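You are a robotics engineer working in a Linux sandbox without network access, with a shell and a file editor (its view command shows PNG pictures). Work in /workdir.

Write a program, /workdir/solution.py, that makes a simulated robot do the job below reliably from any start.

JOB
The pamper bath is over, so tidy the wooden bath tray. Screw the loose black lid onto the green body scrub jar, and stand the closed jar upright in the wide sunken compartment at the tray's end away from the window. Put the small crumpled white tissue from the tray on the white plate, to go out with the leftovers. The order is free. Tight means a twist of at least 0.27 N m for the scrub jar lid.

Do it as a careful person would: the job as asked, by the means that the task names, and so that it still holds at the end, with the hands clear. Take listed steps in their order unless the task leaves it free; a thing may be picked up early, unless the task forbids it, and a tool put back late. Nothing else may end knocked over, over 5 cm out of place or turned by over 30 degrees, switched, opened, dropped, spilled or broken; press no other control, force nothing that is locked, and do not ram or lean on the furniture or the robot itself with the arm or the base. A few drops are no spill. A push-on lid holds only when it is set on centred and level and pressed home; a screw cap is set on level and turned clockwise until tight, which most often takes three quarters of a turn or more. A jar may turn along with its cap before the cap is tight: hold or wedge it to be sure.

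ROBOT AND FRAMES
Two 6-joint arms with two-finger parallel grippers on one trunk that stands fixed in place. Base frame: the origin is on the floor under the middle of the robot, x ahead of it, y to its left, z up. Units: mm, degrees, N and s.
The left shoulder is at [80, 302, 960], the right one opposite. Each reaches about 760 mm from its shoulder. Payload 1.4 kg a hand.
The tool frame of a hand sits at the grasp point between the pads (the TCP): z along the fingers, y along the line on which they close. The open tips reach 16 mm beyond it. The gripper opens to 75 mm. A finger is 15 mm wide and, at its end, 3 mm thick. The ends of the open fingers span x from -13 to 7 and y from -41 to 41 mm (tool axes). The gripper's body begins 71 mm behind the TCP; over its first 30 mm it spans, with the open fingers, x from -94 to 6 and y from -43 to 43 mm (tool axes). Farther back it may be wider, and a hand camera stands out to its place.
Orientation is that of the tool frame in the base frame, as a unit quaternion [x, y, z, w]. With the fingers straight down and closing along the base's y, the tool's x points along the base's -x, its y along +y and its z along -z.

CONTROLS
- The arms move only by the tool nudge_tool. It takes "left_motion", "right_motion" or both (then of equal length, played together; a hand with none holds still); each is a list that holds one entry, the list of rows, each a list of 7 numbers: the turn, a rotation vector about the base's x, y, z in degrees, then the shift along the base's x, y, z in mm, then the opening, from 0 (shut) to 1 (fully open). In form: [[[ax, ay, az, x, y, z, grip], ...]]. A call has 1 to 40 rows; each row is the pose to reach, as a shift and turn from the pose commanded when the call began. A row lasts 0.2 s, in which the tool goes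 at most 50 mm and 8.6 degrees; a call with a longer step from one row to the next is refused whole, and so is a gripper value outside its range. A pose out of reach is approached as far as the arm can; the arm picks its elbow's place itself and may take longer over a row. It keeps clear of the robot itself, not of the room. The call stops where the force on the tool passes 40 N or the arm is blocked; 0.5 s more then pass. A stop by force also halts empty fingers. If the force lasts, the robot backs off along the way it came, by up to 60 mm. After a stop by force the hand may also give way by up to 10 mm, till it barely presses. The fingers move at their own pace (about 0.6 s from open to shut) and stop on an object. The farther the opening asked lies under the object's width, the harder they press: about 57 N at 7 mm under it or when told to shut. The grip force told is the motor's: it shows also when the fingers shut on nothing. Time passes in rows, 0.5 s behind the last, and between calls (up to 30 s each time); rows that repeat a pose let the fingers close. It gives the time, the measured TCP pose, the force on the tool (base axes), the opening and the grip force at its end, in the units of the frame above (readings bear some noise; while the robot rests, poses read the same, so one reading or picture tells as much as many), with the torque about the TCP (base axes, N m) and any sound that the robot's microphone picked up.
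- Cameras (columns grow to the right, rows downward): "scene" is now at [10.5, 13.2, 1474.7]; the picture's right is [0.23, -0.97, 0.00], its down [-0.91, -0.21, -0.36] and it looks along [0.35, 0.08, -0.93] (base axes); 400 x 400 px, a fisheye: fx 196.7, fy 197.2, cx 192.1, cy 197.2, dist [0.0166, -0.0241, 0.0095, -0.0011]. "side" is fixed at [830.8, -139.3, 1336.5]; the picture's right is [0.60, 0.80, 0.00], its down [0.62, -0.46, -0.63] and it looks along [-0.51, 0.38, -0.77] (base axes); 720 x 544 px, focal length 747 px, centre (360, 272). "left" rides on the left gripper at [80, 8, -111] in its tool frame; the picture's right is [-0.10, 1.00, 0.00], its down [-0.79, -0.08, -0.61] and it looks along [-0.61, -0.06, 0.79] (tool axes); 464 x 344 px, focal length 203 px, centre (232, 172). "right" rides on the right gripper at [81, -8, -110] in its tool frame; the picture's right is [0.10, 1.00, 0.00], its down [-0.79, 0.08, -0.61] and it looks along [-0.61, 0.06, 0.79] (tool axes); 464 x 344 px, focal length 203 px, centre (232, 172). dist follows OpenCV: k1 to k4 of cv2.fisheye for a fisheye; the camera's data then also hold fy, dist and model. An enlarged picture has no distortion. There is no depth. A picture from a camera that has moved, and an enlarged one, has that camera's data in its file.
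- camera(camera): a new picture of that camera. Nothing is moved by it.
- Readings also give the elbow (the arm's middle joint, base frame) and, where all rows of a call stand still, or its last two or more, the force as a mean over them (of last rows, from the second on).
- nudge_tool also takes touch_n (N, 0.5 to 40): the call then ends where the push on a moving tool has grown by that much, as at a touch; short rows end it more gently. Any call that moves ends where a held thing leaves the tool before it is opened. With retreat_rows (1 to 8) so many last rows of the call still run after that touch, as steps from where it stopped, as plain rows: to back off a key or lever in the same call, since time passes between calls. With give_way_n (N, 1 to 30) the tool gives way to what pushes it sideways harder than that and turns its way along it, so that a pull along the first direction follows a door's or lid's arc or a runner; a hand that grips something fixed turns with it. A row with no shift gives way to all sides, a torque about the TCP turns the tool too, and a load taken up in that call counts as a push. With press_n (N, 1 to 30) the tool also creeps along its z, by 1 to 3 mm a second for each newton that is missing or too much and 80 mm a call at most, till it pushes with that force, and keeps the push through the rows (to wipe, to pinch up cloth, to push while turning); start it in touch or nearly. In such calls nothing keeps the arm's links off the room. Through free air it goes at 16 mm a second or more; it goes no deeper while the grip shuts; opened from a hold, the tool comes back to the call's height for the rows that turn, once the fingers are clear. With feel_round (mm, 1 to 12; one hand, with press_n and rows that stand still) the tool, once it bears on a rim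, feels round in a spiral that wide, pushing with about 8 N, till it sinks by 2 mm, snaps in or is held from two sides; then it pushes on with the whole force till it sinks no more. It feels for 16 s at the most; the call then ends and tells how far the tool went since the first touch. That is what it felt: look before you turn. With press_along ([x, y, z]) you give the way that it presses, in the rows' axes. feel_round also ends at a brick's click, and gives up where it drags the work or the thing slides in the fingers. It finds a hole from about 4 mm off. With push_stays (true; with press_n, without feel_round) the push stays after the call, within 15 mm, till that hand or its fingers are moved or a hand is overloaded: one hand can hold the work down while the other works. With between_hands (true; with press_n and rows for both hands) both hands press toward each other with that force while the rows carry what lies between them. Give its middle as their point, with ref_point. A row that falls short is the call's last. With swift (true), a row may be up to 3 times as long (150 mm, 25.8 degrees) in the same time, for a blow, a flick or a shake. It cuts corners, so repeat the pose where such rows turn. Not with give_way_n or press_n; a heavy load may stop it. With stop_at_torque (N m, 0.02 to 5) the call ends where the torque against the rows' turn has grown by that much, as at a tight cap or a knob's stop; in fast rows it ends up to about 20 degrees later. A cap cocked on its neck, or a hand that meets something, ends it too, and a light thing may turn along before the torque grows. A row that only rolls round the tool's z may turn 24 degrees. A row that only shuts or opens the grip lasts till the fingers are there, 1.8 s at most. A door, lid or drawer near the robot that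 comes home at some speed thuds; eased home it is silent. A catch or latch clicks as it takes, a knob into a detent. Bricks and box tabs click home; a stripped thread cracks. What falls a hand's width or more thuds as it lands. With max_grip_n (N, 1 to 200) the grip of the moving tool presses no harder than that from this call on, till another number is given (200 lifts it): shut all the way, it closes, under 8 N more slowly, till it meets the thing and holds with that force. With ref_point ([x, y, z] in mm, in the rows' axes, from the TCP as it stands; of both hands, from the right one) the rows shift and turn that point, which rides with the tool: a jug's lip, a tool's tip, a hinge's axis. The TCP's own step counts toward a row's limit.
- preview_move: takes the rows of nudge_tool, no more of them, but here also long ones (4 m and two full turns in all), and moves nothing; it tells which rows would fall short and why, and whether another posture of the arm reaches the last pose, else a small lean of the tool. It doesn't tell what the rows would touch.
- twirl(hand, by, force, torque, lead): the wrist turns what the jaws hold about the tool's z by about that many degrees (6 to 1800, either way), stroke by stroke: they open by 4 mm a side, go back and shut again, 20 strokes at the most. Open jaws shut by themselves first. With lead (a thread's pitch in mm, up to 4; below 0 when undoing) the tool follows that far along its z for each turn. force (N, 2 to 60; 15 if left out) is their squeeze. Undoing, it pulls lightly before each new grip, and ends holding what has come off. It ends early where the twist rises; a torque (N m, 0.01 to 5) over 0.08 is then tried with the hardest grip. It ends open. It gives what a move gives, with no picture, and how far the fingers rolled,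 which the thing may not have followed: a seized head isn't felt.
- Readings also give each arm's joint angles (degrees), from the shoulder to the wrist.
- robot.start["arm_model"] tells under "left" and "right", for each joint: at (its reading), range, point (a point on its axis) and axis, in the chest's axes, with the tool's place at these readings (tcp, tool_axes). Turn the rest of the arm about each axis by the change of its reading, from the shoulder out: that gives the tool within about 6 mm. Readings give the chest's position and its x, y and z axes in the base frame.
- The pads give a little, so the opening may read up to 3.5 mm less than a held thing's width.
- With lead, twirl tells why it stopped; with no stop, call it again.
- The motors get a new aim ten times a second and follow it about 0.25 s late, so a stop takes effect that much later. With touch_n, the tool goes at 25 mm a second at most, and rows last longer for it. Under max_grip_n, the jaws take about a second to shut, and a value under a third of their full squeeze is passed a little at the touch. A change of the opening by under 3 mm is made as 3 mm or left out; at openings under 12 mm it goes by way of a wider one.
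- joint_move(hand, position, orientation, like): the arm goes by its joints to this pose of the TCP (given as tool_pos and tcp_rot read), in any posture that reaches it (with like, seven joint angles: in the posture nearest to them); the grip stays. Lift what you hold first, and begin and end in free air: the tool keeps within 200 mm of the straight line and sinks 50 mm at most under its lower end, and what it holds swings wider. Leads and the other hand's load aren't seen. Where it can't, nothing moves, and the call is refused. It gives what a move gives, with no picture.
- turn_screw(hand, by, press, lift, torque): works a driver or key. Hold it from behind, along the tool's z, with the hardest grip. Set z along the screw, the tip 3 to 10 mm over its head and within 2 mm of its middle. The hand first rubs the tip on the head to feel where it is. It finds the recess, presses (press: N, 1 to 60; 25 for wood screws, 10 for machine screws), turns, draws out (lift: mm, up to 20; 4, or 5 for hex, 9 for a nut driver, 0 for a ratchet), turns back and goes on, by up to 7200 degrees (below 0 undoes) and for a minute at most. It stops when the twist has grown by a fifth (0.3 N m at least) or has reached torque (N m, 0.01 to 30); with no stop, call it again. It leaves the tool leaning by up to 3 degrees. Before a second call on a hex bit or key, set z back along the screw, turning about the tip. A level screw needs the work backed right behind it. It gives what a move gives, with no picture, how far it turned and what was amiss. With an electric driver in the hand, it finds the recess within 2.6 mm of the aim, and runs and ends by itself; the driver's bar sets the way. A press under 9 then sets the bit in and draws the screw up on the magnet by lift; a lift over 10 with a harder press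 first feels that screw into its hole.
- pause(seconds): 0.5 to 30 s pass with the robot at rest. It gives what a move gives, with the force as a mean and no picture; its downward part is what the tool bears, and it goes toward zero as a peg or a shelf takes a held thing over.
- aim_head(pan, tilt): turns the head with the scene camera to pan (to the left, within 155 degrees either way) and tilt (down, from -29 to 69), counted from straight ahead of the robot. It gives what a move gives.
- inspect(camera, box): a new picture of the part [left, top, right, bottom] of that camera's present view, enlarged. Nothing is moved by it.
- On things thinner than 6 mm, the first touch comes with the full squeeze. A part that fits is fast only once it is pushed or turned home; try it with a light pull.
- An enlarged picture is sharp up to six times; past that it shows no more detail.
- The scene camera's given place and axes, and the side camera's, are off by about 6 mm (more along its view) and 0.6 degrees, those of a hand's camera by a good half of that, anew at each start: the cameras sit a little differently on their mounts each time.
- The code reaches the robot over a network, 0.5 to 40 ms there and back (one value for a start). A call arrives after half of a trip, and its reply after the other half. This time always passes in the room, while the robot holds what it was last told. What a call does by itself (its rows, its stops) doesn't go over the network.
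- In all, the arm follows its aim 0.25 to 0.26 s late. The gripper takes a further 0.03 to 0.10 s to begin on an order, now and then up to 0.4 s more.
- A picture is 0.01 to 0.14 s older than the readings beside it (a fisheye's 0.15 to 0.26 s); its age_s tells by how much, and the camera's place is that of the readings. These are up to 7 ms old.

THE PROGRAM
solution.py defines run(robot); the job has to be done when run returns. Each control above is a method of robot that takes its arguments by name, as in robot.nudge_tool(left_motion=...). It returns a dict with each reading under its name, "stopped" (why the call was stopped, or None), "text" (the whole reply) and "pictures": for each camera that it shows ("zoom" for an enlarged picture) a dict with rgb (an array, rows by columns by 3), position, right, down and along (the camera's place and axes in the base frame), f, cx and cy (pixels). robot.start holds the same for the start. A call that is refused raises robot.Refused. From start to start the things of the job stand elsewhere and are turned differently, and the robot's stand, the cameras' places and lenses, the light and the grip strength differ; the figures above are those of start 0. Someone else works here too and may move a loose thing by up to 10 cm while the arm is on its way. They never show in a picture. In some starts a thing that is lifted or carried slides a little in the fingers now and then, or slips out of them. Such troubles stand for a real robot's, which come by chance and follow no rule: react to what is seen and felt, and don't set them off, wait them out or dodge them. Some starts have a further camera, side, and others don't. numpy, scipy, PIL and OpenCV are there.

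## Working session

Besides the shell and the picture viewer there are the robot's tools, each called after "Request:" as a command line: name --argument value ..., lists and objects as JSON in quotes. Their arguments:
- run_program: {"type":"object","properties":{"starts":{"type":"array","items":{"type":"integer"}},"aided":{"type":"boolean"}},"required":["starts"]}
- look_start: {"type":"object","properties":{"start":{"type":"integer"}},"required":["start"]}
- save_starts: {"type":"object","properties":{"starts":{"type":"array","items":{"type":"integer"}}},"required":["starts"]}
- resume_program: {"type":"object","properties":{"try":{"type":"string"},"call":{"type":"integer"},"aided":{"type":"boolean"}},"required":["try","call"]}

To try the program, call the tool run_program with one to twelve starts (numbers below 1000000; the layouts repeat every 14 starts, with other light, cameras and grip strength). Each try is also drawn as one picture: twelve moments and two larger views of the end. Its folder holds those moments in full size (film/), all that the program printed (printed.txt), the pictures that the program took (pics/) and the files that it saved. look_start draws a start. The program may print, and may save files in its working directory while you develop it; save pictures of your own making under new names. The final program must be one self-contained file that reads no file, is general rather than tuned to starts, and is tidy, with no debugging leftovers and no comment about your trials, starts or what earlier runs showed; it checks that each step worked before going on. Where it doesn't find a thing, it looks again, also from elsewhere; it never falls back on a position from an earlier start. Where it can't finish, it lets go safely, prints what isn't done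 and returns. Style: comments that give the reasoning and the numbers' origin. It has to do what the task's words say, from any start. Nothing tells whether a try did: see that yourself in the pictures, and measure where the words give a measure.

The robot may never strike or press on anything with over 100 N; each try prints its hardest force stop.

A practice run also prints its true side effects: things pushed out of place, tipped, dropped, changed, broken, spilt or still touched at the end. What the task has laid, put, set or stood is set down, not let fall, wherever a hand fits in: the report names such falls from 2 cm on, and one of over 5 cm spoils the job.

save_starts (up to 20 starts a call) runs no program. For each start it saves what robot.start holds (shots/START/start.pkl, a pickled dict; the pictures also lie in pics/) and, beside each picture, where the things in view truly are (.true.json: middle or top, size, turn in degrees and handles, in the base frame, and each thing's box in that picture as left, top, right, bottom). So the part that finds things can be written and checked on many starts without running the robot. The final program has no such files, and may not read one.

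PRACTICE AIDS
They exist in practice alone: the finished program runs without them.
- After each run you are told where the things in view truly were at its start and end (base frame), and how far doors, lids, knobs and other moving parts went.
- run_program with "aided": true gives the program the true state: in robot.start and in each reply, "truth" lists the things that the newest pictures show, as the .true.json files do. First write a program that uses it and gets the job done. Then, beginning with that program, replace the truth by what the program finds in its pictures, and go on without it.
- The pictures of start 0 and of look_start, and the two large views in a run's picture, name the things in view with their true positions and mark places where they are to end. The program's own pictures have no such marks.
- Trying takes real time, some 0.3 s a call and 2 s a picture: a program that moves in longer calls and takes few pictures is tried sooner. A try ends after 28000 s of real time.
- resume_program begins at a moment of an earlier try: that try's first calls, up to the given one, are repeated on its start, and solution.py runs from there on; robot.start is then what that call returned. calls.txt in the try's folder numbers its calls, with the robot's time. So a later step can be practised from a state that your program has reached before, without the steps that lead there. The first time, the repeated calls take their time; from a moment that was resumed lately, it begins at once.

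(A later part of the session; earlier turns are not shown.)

```bash
cd /workdir; cat src/30_view* src/40_things*
```

```text
# ---------------------------------------------------------------- pictures

def ring(radius, z=0.0, count=48):
    """Points of a level circle round the origin, anticlockwise from above."""
    angles = np.linspace(0, 2 * np.pi, count, endpoint=False)
    return np.c_[radius * np.cos(angles), radius * np.sin(angles), np.full(count, z)]


def drum(radius, bottom, top):
    return np.vstack([ring(radius, bottom, 24), ring(radius, top, 24)])


def lattice(spans, step):
    """Offsets `step` apart that fill +-spans."""
    ticks = [np.arange(-(span // step), span // step + 1) * step for span in spans]
    return np.stack(np.meshgrid(*ticks), -1).reshape(-1, len(spans))


def hand_shape(width):
    """Corners of the gripper's convex parts in tool axes: the two fingers and the body."""
    finger = np.array([[7, 0, 16], [-10, 0, 11], [7, 3, 16], [7, 0, -70], [7, 26, -66], [-90, 0, -70], [-90, 26, -66]])
    fingers = [(finger + [0, width / 2, 0]) * [1, sign, 1] for sign in (-1, 1)]
    body = np.array([[x, y, z] for x in (-94, 12) for y in (-60, 60) for z in (-64, -105)])
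    return fingers + [body]


class View:
    """A picture together with the true place of its camera."""

    def __init__(self, picture, arm=None):
        self.rgb = picture["rgb"].astype(np.float32)
        self.f = picture["f"]
        self.middle = np.array([picture["cx"], picture["cy"]]) - 0.5   # the stated centre counts from the pixel's corner
        self.axes = np.array([picture[name] for name in ("right", "down", "along")], float)
        self.eye = np.array(picture["position"], float)
        # Wood has next to no blue in it, so everything else stands out best in that channel.
        self.blue = cv2.GaussianBlur(np.sqrt(self.rgb[..., 2] + 3), (0, 0), 0.8)
        self.smooth = cv2.GaussianBlur(self.rgb, (0, 0), 1.2)
        self.clear = np.ones(self.blue.shape, np.float32)
        self.grid = np.eye(3)   # axes along which a search spreads
        if arm:
            self.axes, self.eye = arm.skew.apply(self.axes), arm.to_world(arm.lens)

    def project(self, points):
        local = (points - self.eye) @ self.axes.T
        return self.middle + self.f * local[..., :2] / np.maximum(local[..., 2:], 5.0)

    def ground(self, pixel, z):
        """The point at height z that shows at this pixel."""
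        ray = np.r_[(pixel - self.middle) / self.f, 1] @ self.axes
        return self.eye + ray * (z - self.eye[2]) / ray[2]

    def facing(self, place):
        """Axes of the plane through the place that lies square to the line of sight; a ball looks round in it."""
        sight = (place - self.eye) / np.linalg.norm(place - self.eye)
        aside = np.cross(sight, self.axes[1])
        aside /= np.linalg.norm(aside)
        return np.array([aside, np.cross(sight, aside), sight])

    def gap(self, place, step):
        """How far to either side of an edge to compare, in mm: the search's step, or the blur if that is more."""
        return max(step, 1.5 * np.linalg.norm(place - self.eye) / self.f)

    def shadow(self, corners):
        """The pixels that this convex body covers, with a small margin."""
        hull = cv2.convexHull(np.clip(self.project(corners), -5000, 5000).astype(np.int32))
        return cv2.polylines(cv2.fillConvexPoly(np.zeros_like(self.clear), hull, 1), [hull], True, 1, 5)

    def hide(self, corners):
        self.clear *= 1 - self.shadow(corners)

    def sample(self, image, pixels):
        """Image values at the pixels; nan where they are hidden or outside."""
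        grid = pixels.reshape(-1, pixels.shape[-2], 2).astype(np.float32)
        values = cv2.remap(image, grid, None, cv2.INTER_LINEAR, borderMode=cv2.BORDER_REPLICATE)
        values[cv2.remap(self.clear, grid, None, cv2.INTER_NEAREST) == 0] = np.nan
        return values.reshape(pixels.shape[:-1] + image.shape[2:])

    def contrast(self, image, places, bright, dark, enough):
        """For each place, how well (-1 to 1) the `bright` points around it outshine their `dark` partners."""
        gain = self.sample(image, self.project(places[:, None] + bright))
        gain -= self.sample(image, self.project(places[:, None] + dark))
        seen = np.isfinite(gain).sum(1)
        return np.nansum(np.tanh(gain / enough), 1) / np.maximum(seen, 0.6 * len(bright))

    def seek(self, score, guess, spans, step, finest):
        """The place within +-spans of the guess that scores best, by ever finer grids, and its score."""
        free = np.array(spans) > 0
        while True:
            places = guess + lattice(spans, step) @ self.grid
            scores = score(places, step)
            guess = places[scores.argmax()]
            if step <= finest:
                return guess, scores.max()
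            spans, step = 1.5 * step * free, step / 2

    def edges(self, image, points, ahead, reach, either):
        """Look sideways from each point of an outline for the steepest rise to its left, as seen going `ahead`.

        With `either`, a fall counts as well.
        """
        pixels = self.project(points)
        along = self.project(points + ahead) - pixels
        along /= np.linalg.norm(along, axis=1)[:, None] + 1e-9
        left = along[:, ::-1] * [1, -1]
        ticks = np.arange(-reach - 1.5, reach + 1.6, 0.5)
        across = pixels[:, None] + ticks[:, None] * left[:, None]
        profile = np.mean([self.sample(image, across + k * along[:, None]) for k in (-1.5, 0, 1.5)], 0)
        rise = np.nan_to_num(profile[:, 4:] - profile[:, :-4])
        signs = np.sign(rise) if either else np.ones_like(rise)
        rise = rise * signs
        best = rise[:, 1:-1].argmax(1) + 1
        before, peak, after = (rise[np.arange(len(best)), best + k] for k in (-1, 0, 1))
        nudge = np.clip(0.5 * (after - before) / (2 * peak - before - after + 1e-6), -1, 1)
        # Light bleeds a third of a pixel into the dark side of an edge.
        found = pixels + (ticks[best + 2] + 0.5 * nudge + 0.3 * signs[np.arange(len(best)), best])[:, None] * left
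        return found, left, np.where(np.isfinite(profile[:, len(ticks) // 2]), peak, np.nan)

    def fit(self, image, outline, guess, spread, reach, faint=0.5, rivals=2, either=False):
        """Parameters that lay `outline(parameters)` on the picture's edges, and the share of it that then matches.

        The parameters are expected within `spread` of zero. A point matches if it lies on the steepest edge
        within `rivals` pixels of it.
        """
        def misses(parameters):
            return ((self.project(outline(parameters)[0]) - found) * left).sum(1)[strength > faint]

        def costs(parameters):
            # Wrong edges weigh little; neighbouring points err together, so each counts for a fraction.
            miss = misses(parameters) / max(reach / 5, 0.5)
            return np.r_[0.6 * np.sign(miss) * np.sqrt(np.log1p(miss ** 2)), parameters / spread]

        while reach >= 2:
            found, left, strength = self.edges(image, *outline(guess), reach, either)
            guess = least_squares(costs, guess, x_scale=spread, method="lm", max_nfev=25 * len(guess)).x
            reach /= 2
        found, left, strength = self.edges(image, *outline(guess), rivals, either)
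        return guess, (np.abs(misses(guess)) < 1).sum() / max(np.isfinite(strength).sum(), 20)


# ---------------------------------------------------------------- things

# Sizes and heights of the things, as measured on them.
DECK, FLOOR = 588.0, 570.0                 # the tray's top and the compartment's floor
RAIL, END_BAR, END_FOOT = 592.5, 595.2, 574.0   # the frame: top of its sides, top and foot of its end
TRAY_HALF = 117.4
SLOT = 88.0                                # middle of the wide compartment, from the tray's near end
PLATE_RADIUS, PLATE_RIM, PLATE_WELL = 97.4, 604.8, 593.0
JAR_RADIUS, BASE_RADIUS = 37.4, 35.0       # its body, and the flat of its bottom
JAR_HEIGHT, CLOSED_HEIGHT = 82.0, 85.0
LABEL = (18.0, 55.5)                       # the green label's edges, above the jar's bottom
THREAD_RADIUS, THREAD_DEPTHS = 34.3, (4.0, 8.6)   # the two white rings of the neck, below the rim
FALLEN = 35.0                              # tilted by more, it lies rather than leans: it topples at 40 degrees
LID_RADIUS, LID_HEIGHT = 37.4, 14.0
TISSUE_HEIGHT = 32.0
WRAPPER_RADIUS, WRAPPER_HEIGHT = 27.0, 22.0
GLASS_FOOT, GLASS_BOWL = 35.0, (47.0, 680.0, 806.0)   # radius; radius, bottom and top

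# Outline of a finger as its camera sees it, in tool axes with y counted from the pad.
FINGER = np.array([[-25.4, 0, -14], [-9.3, 0, 10.5], [5.3, 0, 16], [6.4, 3, 16], [7, 7.8, -13.3], [7, 14.7, -30]])


def circle(radius, z=0.0, count=48):
    """Points of a ring and the way on from each."""
    points = ring(radius, z, count)
    return points, np.cross(UP, points) / radius


def stroke(start, end, spacing):
    """Points along a line and the way on from each."""
    length = np.linalg.norm(end - start)
    count = max(int(length / spacing), 3)
    return start + np.outer(np.arange(count) + 0.5, end - start) / count, np.tile((end - start) / length, (count, 1))


def joined(pieces):
    return tuple(np.vstack(part) for part in zip(*pieces))


class Tray:
    """Places on the tray: `across` to the right of its middle line, `along` from its near end toward the window."""

    def __init__(self, end, heading):
        self.end, self.heading = at_height(end, 0), heading
        self.axes = np.array([level(heading - 90), level(heading), UP])

    def point(self, across, along, z):
        return self.end + np.array([across, along, z]) @ self.axes

    def local(self, point):
        return (point - self.end) @ self.axes.T

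    def outline(self, eye, overhang=0.0):
        """The frame's outer edges, clockwise, but for sides whose wall shows to an eye more than `overhang` outside."""
        across, along, _ = self.local(eye)
        lines = []
        if along > -overhang:
            end = END_BAR if along > 0 else END_FOOT
            lines.append(((TRAY_HALF - 8, 0, end), (8 - TRAY_HALF, 0, end)))
        for first, last in ((12, 296), (388, 560)):   # both rails are interrupted beside the plate
            if across > -TRAY_HALF - overhang:
                lines.append(((-TRAY_HALF, first, RAIL), (-TRAY_HALF, last, RAIL)))
            if across < TRAY_HALF + overhang:
                lines.append(((TRAY_HALF, last, RAIL), (TRAY_HALF, first, RAIL)))
        return joined(stroke(self.point(*a), self.point(*b), 8.0) for a, b in lines)


def find_lens(arm, view):
    """Where the camera really sits on the hand, from where the fingertips show; returns how well they matched."""
    points, ahead = joined(stroke(a, b, 2.5) for a, b in zip(FINGER, FINGER[1:]))
    points = points + [0, arm.read("grip_width") / 2, 0]
    points, ahead = (np.vstack([half, half * [1, -1, 1]]) for half in (points, ahead))
    points = arm.to_world(points)
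    aside = np.cross(arm.orientation.apply(ahead), points - view.eye)
    aside /= np.linalg.norm(aside, axis=1)[:, None]
    image = cv2.GaussianBlur(np.sqrt(view.rgb + 3), (0, 0), 0.8)

    def score(shifts, step):
        # The ground may be lighter or darker than the fingers, so any change of colour counts.
        moved, gap = points - arm.orientation.apply(shifts)[:, None], max(0.7 * step, 0.35) * aside
        change = view.sample(image, view.project(moved + gap)) - view.sample(image, view.project(moved - gap))
        return np.tanh(np.linalg.norm(np.nan_to_num(change), axis=-1) / 1.5).mean(1)

    shift, match = view.seek(score, np.zeros(3), (12, 12, 14), 2.0, 0.125)
    return arm.lens + shift, match


def find_tray(view):
    """The tray as the head sees it: a dark strip of known width whose one end points to the robot."""
    image = cv2.GaussianBlur(view.blue, (0, 0), 1.5)
    plan = np.array([(side, along) for side in (-1, 1) for along in range(25, 500, 40)]
                    + [(across, 0) for across in np.linspace(-0.8, 0.8, 12)], float)
    inside = np.c_[plan[:, 0] * (TRAY_HALF - 8), np.maximum(plan[:, 1], 8), np.zeros(len(plan))]
    outside = inside + np.where(plan[:, 1:] > 0, plan[:, :1] * [28, 0, 0], [0, -34, 0])
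    middle, best = view.ground(np.array(view.blue.shape[::-1]) / 2, RAIL), (-1, None)
    for heading in range(-30, 121, 3):
        axes = Tray(middle, heading).axes
        ends = middle + lattice((130, 200, 0), 10.0) @ axes - 330 * axes[1]
        scores = view.contrast(image, ends, outside @ axes, inside @ axes, 3.0)
        best = max(best, (scores.max(), Tray(ends[scores.argmax()], heading)), key=lambda pair: pair[0])
    rough = best[1]

    def moved(change):
        return Tray(rough.point(change[0], change[1], 0), rough.heading + change[2])

    points, ahead = rough.outline(view.eye, np.inf)

    def outline(change):
        swing = turn(change[2] * UP)
        return moved(change).end + swing.apply(points - rough.end), swing.apply(ahead)

    return moved(view.fit(view.blue, outline, np.zeros(3), np.array([20, 20, 3.0]), 8)[0]), best[0]


def find_plate(view, guess, span):
    def score(places, step):
        gap = view.gap(guess, step)
        return view.contrast(view.blue, places, ring(PLATE_RADIUS - gap), ring(PLATE_RADIUS + gap), 4.0)

    return view.seek(score, at_height(guess, PLATE_RIM), (span, span, 0), 4.0, 0.25)


def find_lid(view, guess, spans):
    """Middle of the loose lid's top. It is grey, and so both lighter in blue and less red than the wood."""
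    tint = np.log((view.smooth[..., 2] + 6) / (view.smooth[..., 0] + 6))
    grey = np.where(view.smooth.mean(2) < 110, tint, -0.5)

    def score(places, step):
        gap = view.gap(guess, step)
        inner, outer = ring(LID_RADIUS - gap), ring(LID_RADIUS + gap)
        edge = view.contrast(view.blue, places, inner, outer, 1.5)
        return edge if step < 2 else (edge + view.contrast(grey, places, 0.7 * inner, 1.2 * outer, 0.25)) / 2

    return view.seek(score, at_height(guess, DECK + LID_HEIGHT), spans, 4.0, 0.25)


def fit_round(view, image, outline, place, axis, starts=(np.zeros(3),), **options):
    """Place and axis of a round thing, and how well they match; `outline(place, axis)` draws it."""
    def moved(change):
        return place + change[:3], turn(change[3:]).apply(axis)

    fits = [view.fit(image, lambda change: outline(*moved(change)), np.r_[start, 0, 0, 0], np.repeat([7, 6.0], 3), 16,
                     **options) for start in starts]
    change, match = max(fits, key=lambda pair: pair[1])
    return moved(change), match


def disc(radius, top, axis, count):
    front = np.cross([0, 1, 0], axis)
    frame = np.array([front, np.cross(axis, front), axis * np.linalg.norm(front)]) / np.linalg.norm(front)
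    points, ahead = circle(radius, count=count)
    return top + points @ frame, ahead @ frame


def fit_lying_lid(view, guess, span):
    """Top and axis of the lid from close by, where its size also tells its height."""
    rough = find_lid(view, guess, (span, span, 0))[0]
    return fit_round(view, view.blue, lambda top, axis: disc(LID_RADIUS, top, axis, 64), rough, UP)


def fit_raised_lid(view, guess, axis):
    """The same in the hand or on the jar, where the ground may be lighter or darker and its lower edge shows too."""
    near = (disc(1, 0, axis, 48)[0] @ (view.eye - guess)) > 1.3 * LID_RADIUS

    def outline(top, tilted):
        points, ahead = disc(LID_RADIUS - 0.5, top, tilted, 48)   # its ribs make it look a little smaller
        return joined([(points, ahead), (points[near] - LID_HEIGHT * tilted, ahead[near])])

    aside = view.facing(guess)[0]
    starts = lattice((5, 5), 5.0) @ np.array([np.cross(aside, axis), axis])
    return fit_round(view, view.blue, outline, guess, axis, starts, faint=0.3, rivals=4, either=True)


def greenness(view):
    """Bright where the jar's label shows. Cheese and candle light lack blue as well, but are redder than green."""
    red, green, blue = np.moveaxis(view.smooth + 8, -1, 0)
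    return np.clip(np.log(green / blue) - 4 * np.maximum(np.log(red / green) - 0.05, 0), 0, 0.8)


def label_outline(eye, bottom, axis, inward=0.0):
    """The border of the label's part that faces the eye, anticlockwise: its lower and upper edge and its two sides."""
    front = eye - bottom - axis * ((eye - bottom) @ axis)
    limit = np.arccos(min(JAR_RADIUS / np.linalg.norm(front), 0.9))
    front /= np.linalg.norm(front)
    angles = np.linspace(-limit, limit, 20)[:, None]
    spokes = np.cos(angles) * front + np.sin(angles) * np.cross(axis, front)
    arc, onward = JAR_RADIUS * spokes[2:-2], np.cross(axis, spokes[2:-2])
    heights, upward = np.linspace(LABEL[0] + 4, LABEL[1] - 4, 12)[:, None] * axis, np.tile(axis, (12, 1))
    return [(arc + axis * (LABEL[0] + 2 * inward), onward), (arc + axis * (LABEL[1] - 2 * inward), -onward),
            ((JAR_RADIUS - inward) * spokes[-1] + heights, upward),
            ((JAR_RADIUS - inward) * spokes[0] + heights, -upward)]


def find_label(view, guess, spans, axis=UP):
    """Middle of the jar's bottom, by its green label."""
    image = greenness(view)

    def score(places, step):
        middle, gap = places.mean(0), view.gap(guess, step)
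        inner, outer = (joined(label_outline(view.eye, middle, axis, inward))[0] for inward in (gap, -gap))
        return view.contrast(image, places, inner, outer, 0.4)

    return view.seek(score, guess, spans, 4.0, 0.25)


def fit_label(view, guess, axis, spans):
    """The jar from close by: the middle of its bottom, its axis, and how well they match."""
    def outline(middle, tilted):
        bottom = middle - np.mean(LABEL) * tilted
        points, ahead = joined(label_outline(view.eye, bottom, tilted))
        return bottom + points, ahead

    rough = find_label(view, guess, spans, axis)[0] + np.mean(LABEL) * axis
    (middle, axis), match = fit_round(view, greenness(view), outline, rough, axis, faint=0.1)
    return (middle - np.mean(LABEL) * axis, axis), match


def fit_closed_jar(view, guess, axis, spans):
    """The same for the closed jar: its lid, and the end that faces the eye, tell its tilt much better."""
    half = CLOSED_HEIGHT / 2
    radius, height = (LID_RADIUS, CLOSED_HEIGHT) if (view.eye - guess) @ axis > half else (BASE_RADIUS, 2.0)

    def outline(middle, tilted):
        bottom = middle - half * tilted
        label = label_outline(view.eye, bottom, tilted)
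        lid = label[0][0] + (CLOSED_HEIGHT - LID_HEIGHT + 1 - LABEL[0]) * tilted
        end, round_end = disc(radius, height * tilted, tilted, 40)
        points, ahead = joined([*label, (lid, label[0][1]), (end, -round_end)])
        return bottom + points, ahead

    # In this mixture the bare jar is darkest, then come its lid and its bottom, the wood, and the label.
    image = 8 * greenness(view) - view.blue
    rough = find_label(view, guess, spans, axis)[0] + half * axis
    (middle, axis), match = fit_round(view, image, outline, rough, axis, lattice((0, 0, 8), 8.0), faint=0.2, rivals=3)
    return (middle - half * axis, axis), match


def tipped(bottom, axis):
    """Where the jar's bottom is if it has this axis, and its label is where the upright jar's would be."""
    return bottom + np.mean(LABEL) * (UP - axis)


def fit_jar(view, guess, axis):
    """Bottom and axis of the jar, and whether its lid is on."""
    for fit in (fit_label, fit_closed_jar):
        (bottom, tilted), match = fit(view, tipped(guess, axis), axis, (56, 56, 16))
        rim, mouth = find_mouth(view, bottom + JAR_HEIGHT * tilted, tilted, (10, 10, 12))
        if mouth > 0.42:
            return (rim - JAR_HEIGHT * tilted, tilted, False), (match + mouth) / 2
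    return (bottom, tilted, True), match


def find_jar(view, guess):
    """The jar may have been moved, or may lean or lie on one of the tray's bars after a slip."""
    best = fit_jar(view, guess, UP)
    if best[1] < 0.55 or angle(best[0][1]) > 8:
        for tilt, spacing in ((25, 45), (50, 20), (75, 15)):
            axes = [turn(tilt * level(heading)).apply(UP) for heading in range(0, 360, spacing)]
            axes.sort(key=lambda axis: -find_label(view, tipped(guess, axis), (48, 48, 12), axis)[1])
            best = max(best, *(fit_jar(view, guess, axis) for axis in axes[:3]), key=lambda pair: pair[1])
    return best


def find_mouth(view, guess, axis, spans):
    """Middle of the open jar's mouth, by the two white thread rings that frame the darker scrub."""
    frame, enough = tilting(UP, axis), 6.0
    rings = frame.apply(np.vstack([ring(THREAD_RADIUS, -depth) for depth in THREAD_DEPTHS]))
    ground = frame.apply(np.vstack([ring(THREAD_RADIUS - 9, -8)] * 2))
    if angle(axis) > FALLEN:
        # From the side only their upper arcs show, faintly, against the neck between them.
        rings, enough = rings[rings[:, 2] > 0], 2.5
        ground = rings - np.outer(rings @ axis + np.mean(THREAD_DEPTHS), axis)

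    def score(places, step):
        blur = 0.4 * step * view.f / np.linalg.norm(guess - view.eye)
        return view.contrast(cv2.GaussianBlur(view.blue, (0, 0), blur), places, rings, ground, enough)

    return view.seek(score, guess, spans, 2.0, 0.25)


def ripple(view, places, patch):
    """By what share the brightness varies from millimetre to millimetre on this patch round each place."""
    millimetre = view.f / np.linalg.norm(places.mean(0) - view.eye)
    blue = np.log(cv2.GaussianBlur(view.rgb[..., 2], (0, 0), millimetre) + 8)
    detail = np.abs(blue - cv2.GaussianBlur(blue, (0, 0), 3 * millimetre))
    return np.median(view.sample(detail, view.project(places[:, None] + patch)), axis=1)


def find_tissue(view, guess, spans):
    """The tissue's middle: a white, creased lump with darker ground all round."""
    guess = at_height(guess, DECK + TISSUE_HEIGHT / 2)
    plane = view.facing(guess)
    core, around = (np.vstack([ring(a, 0, 8), ring(b, 0, 16)]) @ plane for a, b in ((3, 8), (34, 27)))
    white = cv2.GaussianBlur(np.sqrt(view.rgb.min(2) + 3), (0, 0), 1.5 * view.f / np.linalg.norm(guess - view.eye))
    place, match = view.seek(lambda places, _: view.contrast(white, places, core, around, 6.0), guess, spans, 4.0, 2.0)
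    # The soap is a white lump too, but its smooth top ripples by under 5 %, the paper by over 7 %.
    if not ripple(view, place[None], lattice((9, 9, 0), 3.0) @ plane)[0] > 0.06:
        return place, 0.0
    # The lump is ragged, so the centroid of its light part tells its middle better than its outline does.
    patch = lattice((26, 26, 0), 2.0)
    patch = place + patch[np.linalg.norm(patch, axis=1) <= 26] @ plane
    shades = np.nan_to_num(view.sample(white, view.project(patch)))
    dark, light = np.percentile(shades, (20, 95))
    weights = np.clip(5 * (shades - dark) / (light - dark + 1e-6) - 1.5, 1e-6, 1)
    return view.ground(view.project(weights @ patch / weights.sum()), guess[2]), match


def find_wrapper(view, guess, span):
    """The crumpled wrapper, which is the only blue thing on the tray."""
    blueness = np.clip(np.log((view.smooth[..., 2] + 6) / (view.smooth[..., 1] + 6)), 0, 0.4)
    inner = np.vstack([ring(WRAPPER_RADIUS - 7, 0, 24), ring(10, 0, 24)])
    outer = np.vstack([ring(WRAPPER_RADIUS + 7, 0, 24)] * 2)
    return view.seek(lambda places, _: view.contrast(blueness, places, inner, outer, 0.3),
                     at_height(guess, DECK + WRAPPER_HEIGHT / 2), (span, span, 0), 4.0, 1.0)


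def find_glass(view, guess, span):
    """The wine glass, by the light edge of its foot."""
    edge = np.vstack([ring(GLASS_FOOT)] * 2)
    beside = np.vstack([ring(GLASS_FOOT - 5), ring(GLASS_FOOT + 5)])

    def score(places, step):
        return view.contrast(view.blue, places, edge, beside, 1.5)

    return view.seek(score, at_height(guess, DECK + 2), (span, span, 0), 2.0, 1.0)


def find_free_spot(view, plate):
    """The place near the plate's middle with the most bare china round it."""
    around = np.vstack([ring(radius, 0, 16) for radius in (8, 18, 28, 38)])
    offsets = lattice((40, 40, 0), 4.0)
    offsets = offsets[np.linalg.norm(offsets, axis=1) <= 40]
    places = at_height(plate, PLATE_WELL) + offsets
    shades = np.nan_to_num(view.sample(view.blue, view.project(places[:, None] + around)))
    bare = shades > 0.8 * np.percentile(shades, 85)
    return places[(bare.mean(1) - 0.002 * np.linalg.norm(offsets, axis=1)).argmax()]


def tissue_on_plate(view, plate):
    """How plainly the tissue shows on the plate, from 1 up: as a creased patch with none of the food's warm colours."""
    offsets = lattice((64, 64, 0), 4.0)
    places = at_height(plate, PLATE_WELL + TISSUE_HEIGHT / 2) + offsets[np.linalg.norm(offsets, axis=1) <= 64]
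    patch = lattice((12, 12, 0), 3.0)
    shades = np.log(cv2.GaussianBlur(view.rgb, (0, 0), view.f / np.linalg.norm(plate - view.eye)) + 8)
    tints = view.sample(shades[..., 2] - shades[..., 0], view.project(places[:, None] + patch))
    white = np.percentile(tints, 10, axis=1) > np.nanpercentile(tints, 70) - 0.12
    creases = ripple(view, places, patch)
    # Grain and shadows ripple the china's brightness by up to 2 %, creases that of paper by 6 % and more.
    return np.where(white, creases - np.nanpercentile(creases, 20), 0).max() / 0.038
```

```bash
cd /workdir; cat src/50_bench* src/70_tissue* src/80_run*
```

```text
# ---------------------------------------------------------------- looking and planning

PARKS = {"left": np.array([260.0, 520, 880]), "right": np.array([330.0, -300, 850])}   # out of the head's sight line
CLOSE_UP = (116, 20, 348, 192)    # the part of a hand's picture round and before the fingertips
GRIP_VIEW = (116, 50, 348, 222)   # the same for the lid between the fingers
JAR_VIEW = (94, 0, 370, 205)      # the same, wider, for a jar whose place is not sure
SIDE_VIEW = (120, 62, 344, 228)   # the same for the jar as the right hand comes up to it
CRUISE = 770.0                    # TCP height at which a carried jar clears everything but the glass


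@functools.cache
def hand_cloud(width):
    """Points that fill the hand, its camera and the wrist, in tool axes."""
    camera = np.array([[x, y, z] for x in (74, 110) for y in (-26, 26) for z in (-138, -102)])
    wrist = drum(36, -250, -100)[::3] + [-45, 0, 0]
    shares = np.linspace(0, 1, 7)[:, None, None, None]
    parts = [part + shares * (part[:, None] - part) for part in hand_shape(width) + [camera, wrist]]
    return np.unique(np.vstack([part.reshape(-1, 3) for part in parts]).round(), axis=0)


def distance(points, posts):
    """Least distance of the points from upright cylinders (middle, radius, bottom, top); negative inside."""
    least = np.inf
    for middle, radius, bottom, top in posts:
        out = np.linalg.norm(points[:, :2] - middle[:2], axis=1) - radius
        over = np.maximum(points[:, 2] - top, bottom - points[:, 2])
        gaps = np.where(np.maximum(out, over) < 0, np.maximum(out, over), np.hypot(out.clip(0), over.clip(0)))
        least = min(least, gaps.min())
    return least


class Bench:
    """The robot at the tray, and where it has seen the things."""

    def __init__(self, robot):
        self.robot = robot
        self.left, self.right = Arm(robot, "left"), Arm(robot, "right")
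        self.left.other, self.right.other = self.right, self.left
        self.tray = self.plate = self.glass = None
        self.plate_rough = True                     # so far only the head has seen the plate
        self.jar = self.lid = self.tissue = None    # the jar's bottom, the lid's top, the tissue's middle

    def park(self, arm):
        if arm is self.left and arm.position[2] < CRUISE - 10:
            arm.go(at_height(arm.position, CRUISE), slack=20)
        arm.opening = 1.0
        arm.skew, arm.offset = Rotation.identity(), np.zeros(3)   # corrections hold only near where they were made
        if np.linalg.norm(arm.position - PARKS[arm.side]) > 30:
            arm.glide(PARKS[arm.side], attitude(20, 0))

    def travel(self, arm, position, orientation, height=CRUISE, speed=25.0):
        """Up, across and down to a pose."""
        height = max(height, position[2])
        if arm.position[2] < height - 15:
            arm.go(at_height(arm.position, height), speed=speed)
        arm.go(at_height(position, height), orientation, speed)
        if position[2] < height:
            arm.go(position, orientation, speed / 2)

    def head_view(self, pan, tilt):
        self.robot.aim_head(pan=pan, tilt=tilt)
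        return View(self.robot.inspect(camera="scene", box=[120, 120, 270, 270])["pictures"]["zoom"])

    def survey(self):
        """Look over the whole tray with the head, the arms out of the way."""
        for arm in (self.right, self.left):
            if not arm.calibrated:
                self.calibrate(arm)
            self.park(arm)
        for pan, tilt in ((22, 59), (0, 59), (42, 59), (20, 45), (-25, 59)):
            view = self.head_view(pan, tilt)
            tray, tray_match = find_tray(view)
            plate, plate_match = find_plate(view, tray.point(0, 350, 0), 200)
            if tray_match > 0.5 and plate_match > 0.6:
                break
        else:
            raise Trouble("the tray with its plate is not in sight")
        self.tray, self.plate, self.plate_rough = tray, plate, True
        self.glass = find_glass(view, tray.point(0, 500, 0), 120)[0]
        self.jar = sure(find_label(view, tray.point(0, 200, DECK), (170, 170, 0)), 0.3)
        if self.jar is not None and tray.local(self.jar)[1] < SLOT + JAR_RADIUS:
            self.jar = find_label(view, at_height(self.jar, FLOOR), (20, 20, 0))[0]
        self.lid = self.spot_lid(view)
        self.tissue = self.spot_tissue(view)

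    def only_wood(self, view):
        """Blank out all but the tray's free top; the things on and round it have grey and white patches of their own."""
        view.clear *= view.shadow(np.array([self.tray.point(across, along, z) for across in (-TRAY_HALF, TRAY_HALF)
                                            for along in (0, 610) for z in (DECK, DECK + TISSUE_HEIGHT)]))
        view.hide(self.plate + ring(PLATE_RADIUS - 8))
        view.hide(at_height(self.glass, 0) + drum(*GLASS_BOWL))
        if self.jar is not None:
            view.hide(self.jar + drum(JAR_RADIUS, 0, JAR_HEIGHT))
        view.grid = self.tray.axes
        return view

    def spot_lid(self, view):
        return sure(find_lid(self.only_wood(view), self.tray.point(0, 200, 0), (TRAY_HALF - 35, 170, 0)), 0.5)

    def spot_tissue(self, view):
        return sure(find_tissue(self.only_wood(view), self.tray.point(0, 420, 0), (TRAY_HALF - 15, 200, 0)), 0.55)

    def sightings(self, first, spot, stretches):
        """Places where a thing seems to be: the first one, then those that the hand sees from above the tray."""
        if first is not None:
            yield first
        for across, along in stretches:
            place = spot(self.overlook(across, along))
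            if place is not None:
                yield place

    def look(self, arm, box=None):
        """A picture of the hand's camera, with the hand itself blanked out."""
        if box:
            picture = self.robot.inspect(camera=arm.side, box=[int(edge) for edge in box])["pictures"]["zoom"]
        else:
            picture = self.robot.camera(camera=arm.side)["pictures"][arm.side]
        return self.seen(arm, picture)

    def close_up(self, arm, view, place):
        """An enlarged picture of what lies round this place in the hand's view."""
        half = np.array([76, 57])
        middle = np.clip(view.project(place), half, view.blue.shape[::-1] - half)
        return self.look(arm, (*(middle - half), *(middle + half)))

    def seen(self, arm, picture):
        view = View(picture, arm)
        for part in hand_shape(arm.read("grip_width")):
            view.hide(arm.to_world(part))
        return view

    def calibrate(self, arm):
        """Find the camera's true place on the hand; the ground behind the fingertips must differ from them."""
        for _ in range(3):
            picture = self.robot.inspect(camera=arm.side, box=[150, 100, 314, 222])["pictures"]["zoom"]
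            lens, match = find_lens(arm, View(picture, arm))
            if match > 0.7:
                arm.lens, arm.calibrated = lens, True
                return
            arm.go(arm.position + [30, 0, 0], turn(20 * UP) * arm.orientation)
        raise Trouble(f"the {arm.side} camera does not make out its fingertips")

    def register(self, arm, hidden=()):
        """Correct the arm's readings by laying the outlines of tray and plate on its picture, which is returned."""
        picture = self.robot.camera(camera=arm.side)["pictures"][arm.side]
        view, tcp = self.seen(arm, picture), arm.position
        for corners in hidden:
            view.hide(corners)
        rails, (rim, round_rim) = self.tray.outline(view.eye), circle(PLATE_RADIUS, count=64)

        def outline(change):
            # Moving the things the opposite way is the same as moving the camera.
            points, ahead = joined([rails, (self.plate + rim + [*change[6:], 0], round_rim)])
            back = turn(-change[:3])
            return tcp + back.apply(points - tcp - change[3:6]), back.apply(ahead)

        def fit(tilt, spread):
            # The glossy frame's inner edge lies some 10 pixels from its outer one, which in plain brightness is steeper.
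            return view.fit(view.blue ** 2, outline, np.r_[tilt, np.zeros(6)], np.repeat(spread, [3, 3, 2]), 16,
                            faint=5, rivals=14)

        change, match = (None, 0) if self.plate_rough else fit((0, 0), (1.2, 4, 1.0))
        if match < 0.75:
            fits = [fit(tilt, (3, 10, 5.0 if self.plate_rough else 1.5)) for tilt in lattice((4, 4), 4)]
            change, match = max(fits, key=lambda pair: pair[1])
        if match < 0.55:
            raise Trouble(f"the {arm.side} camera does not make out the tray")
        arm.correct(change[:3], change[3:6])
        if self.plate_rough:
            self.plate, self.plate_rough = self.plate + [*change[6:], 0], False
        return self.seen(arm, picture)

    def overlook(self, across, along):
        """Bring the left hand over the tray, or as near to that as it reaches well, and look at rails and plate."""
        frame = attitude(self.tray.heading - 90, 12)
        for back in range(0, 150, 10):
            position = self.tray.point(across - back, along, CRUISE)
            if self.reach(self.left, position, frame) > 10:
                break
        self.travel(self.left, position, frame)
        return self.register(self.left)

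    def posts(self):
        """Plate and glass as upright cylinders."""
        return [(self.plate, PLATE_RADIUS, DECK, PLATE_RIM + 5), (self.glass, GLASS_FOOT, DECK, DECK + 5),
                (self.glass, 8, DECK, 700), (self.glass, *GLASS_BOWL)]

    def clearance(self, points, posts):
        """Least distance of the points from the tray's rails and the posts."""
        across, _, z = self.tray.local(points).T
        rails = np.hypot((np.abs(np.abs(across) - TRAY_HALF + 7) - 7).clip(0), (z - END_BAR).clip(0))
        return min(rails.min(), distance(points, posts))

    def reach(self, arm, position, orientation):
        """Degrees left to the joint limits in this pose."""
        return arm.chain.comfort(arm.solve(position, orientation, arm.chain.at))


def sure(finding, enough):
    place, match = finding
    return place if match >= enough else None


# ---------------------------------------------------------------- the tissue

TISSUE_OPENING = 54.0    # a little more than its longest side, and still slim enough for the things beside it
PLATE_VIEW = (-45, 320)   # above this place on the tray the hand sees the whole plate
TISSUE_LIFT = 40.0       # clears wrapper, rails and the plate's rim, yet a slip would be no real fall


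class TissueJob:
    """The tissue lies beside the wine glass, so the hand comes in flat from the side, under the bowl."""

    name = "putting the tissue on the plate"

    def __init__(self, bench):
        self.bench, self.left = bench, bench.left
        self.wrapper = None
        self.carried = False

    def work(self):
        bench = self.bench
        bench.overlook(10, 190)
        view = bench.overlook(*PLATE_VIEW)
        if (self.carried or bench.tissue is None) and tissue_on_plate(view, bench.plate) > 1:
            return
        spot = find_free_spot(view, bench.plate) - bench.plate
        self.take()
        self.put(spot)
        if tissue_on_plate(bench.overlook(*PLATE_VIEW), bench.plate) < 1:
            raise Trouble("the tissue does not show on the plate")

    def put_aside(self):
        """After a mishap the tissue may be set down wherever it is."""

    def room(self, position, frame):
        """How much the hand in this pose has to spare, each thing counted by what a touch would do to it."""
        bench = self.bench
        if bench.reach(self.left, position, frame) < 6:
            return -np.inf
        cloud = hand_cloud(TISSUE_OPENING)
        points = position + frame.apply(cloud)
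        behind_tips = points[cloud[:, 2] < -15]
        across, _, z = bench.tray.local(behind_tips).T
        tray = np.hypot((np.abs(across) - TRAY_HALF).clip(0), (z - END_BAR).clip(0)).min()
        plate, foot, *glass = bench.posts()
        room = min(distance(points, glass), 10 + min(tray, distance(behind_tips, [plate]), distance(points, [foot])))
        if self.wrapper is not None:
            dome = [(self.wrapper, WRAPPER_RADIUS, DECK, self.wrapper[2] + 4),
                    (self.wrapper, 0.65 * WRAPPER_RADIUS, DECK, DECK + WRAPPER_HEIGHT)]
            room = min(room, 20 + distance(points, dome))
        return room

    def approach(self, place, leans, enough):
        """Heading and lean with the most room at this place; of equal ones, that straight from the shoulder."""
        natural = azimuth(place - self.left.chain.points[0])
        room, heading, lean = max((min(self.room(place, attitude(natural + swing, lean)), enough) - 0.01 * abs(swing)
                                   - 0.01 * lean, natural + swing, lean) for swing in range(-72, 73, 8) for lean in leans)
        if room < 8:
            raise Trouble("the hand has no room there")
        return heading, lean

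    def hover(self, heading, rise, leans):
        """Go to a pose behind and above the tissue, as upright as the glass and the arm's reach allow, and look.

        Returns None where there is no room for that.
        """
        bench, left = self.bench, self.left
        for back in (50, 75, 100):
            for lean in leans:
                position, frame = bench.tissue - back * level(heading) + rise * UP, attitude(heading, lean)
                if self.room(position, frame) > 25:
                    left.settle(position, frame, within=4, speed=18, tries=2)
                    return bench.close_up(left, bench.register(left), bench.tissue)
        return None

    def take(self):
        bench, left = self.bench, self.left
        left.opening = TISSUE_OPENING / 75
        for guess in bench.sightings(bench.tissue, bench.spot_tissue, (PLATE_VIEW, (-40, 390))):
            bench.tissue = guess
            view = self.hover(azimuth(guess - left.chain.points[0]) - 20, 160, (20, 26, 32))
            bench.tissue = view and sure(find_tissue(view, guess, (30, 30, 0)), 0.5)
            if bench.tissue is not None:
                break
        else:
            raise Trouble("the tissue is not in sight")
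        self.wrapper = sure(find_wrapper(view, bench.tissue, 70), 0.5)
        heading, lean = self.approach(bench.tissue + 3 * UP, range(24, 69, 4), 26)
        frame, ahead, aside = attitude(heading, lean), level(heading), level(heading + 90)
        # From this low the picture tells the tissue's bearing well, but not its distance.
        view = self.hover(heading, 105, (min(lean, 38), lean))
        seen = view and sure(find_tissue(view, bench.tissue, (20, 20, 0)), 0.4)
        if seen is None:
            raise Trouble("the tissue is not where it was")
        grip = bench.tissue + aside * ((seen - bench.tissue) @ aside) + 3 * UP - 3 * ahead
        left.settle(grip - 28 * ahead + 32 * UP, frame, within=2, speed=12, tries=3)
        left.go(grip, frame, speed=5, touching=True)
        left.grasp(8, 48, "tissue", firmly=False)
        self.carried = True
        left.go(left.position - 6 * ahead + TISSUE_LIFT * UP, frame, speed=6)

    def put(self, spot):
        """Lay the tissue down at this offset from the plate's middle."""
        bench, left = self.bench, self.left
        for _ in range(3):
            down = at_height(bench.plate + spot, PLATE_WELL + TISSUE_HEIGHT / 2 + 3)
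            frame = attitude(*self.approach(down, (32, 36, 40), 20))
            above = at_height(down, left.position[2])
            left.go((left.position + above) / 2, speed=12)   # out from under the glass before the hand rights itself
            left.go(above, frame, speed=12)
            plate = sure(find_plate(bench.look(left), bench.plate, 110), 0.5)
            if plate is None or np.linalg.norm(plate - bench.plate) < 20:
                break
            bench.plate = plate
        left.settle(down + 12 * UP, frame, within=3, tries=2)
        left.go(down, frame, speed=3, push=1.0)
        left.open(left.read("grip_width") + 16)
        left.go(left.position + 45 * UP - 20 * level(left.heading), speed=6)


# ---------------------------------------------------------------- the whole job

ATTEMPTS = 6


def tried(robot, step, *arguments):
    """Whether the step went through; if not, the reason is printed."""
    try:
        step(*arguments)
    except (Trouble, robot.Refused, ValueError) as trouble:   # the last is a fit that finds nothing to work on
        print(f"Trouble: {trouble}.")
        return False
    return True


def attempt(bench, job):
    bench.survey()
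    job.work()


def recover(robot, bench, job):
    """Put down what the hands hold, at its place or else where they are, and take them away from it."""
    if not tried(robot, job.put_aside):
        tried(robot, job.put_aside)   # a slip on the way changes what is left to do
    for arm in (bench.right, bench.left):
        if arm.grip:
            tried(robot, arm.set_down)
        # Fingers that have shut on nothing stay shut until they are out, so as to push nothing over.
        if arm.opening == 0 and arm.read("grip_width") > 8:
            tried(robot, arm.release, arm.read("grip_width") + 16)
    if bench.left.position[2] < CRUISE - 10:
        tried(robot, bench.left.back_off, 60)


def run(robot):
    bench = Bench(robot)
    for job in (JarJob(bench), TissueJob(bench)):
        for _ in range(ATTEMPTS):
            if tried(robot, attempt, bench, job):
                print(f"Done: {job.name}.")
                break
            recover(robot, bench, job)
        else:
            print(f"Not done: {job.name}.")
    for arm in (bench.right, bench.left):
        tried(robot, bench.park, arm)
```

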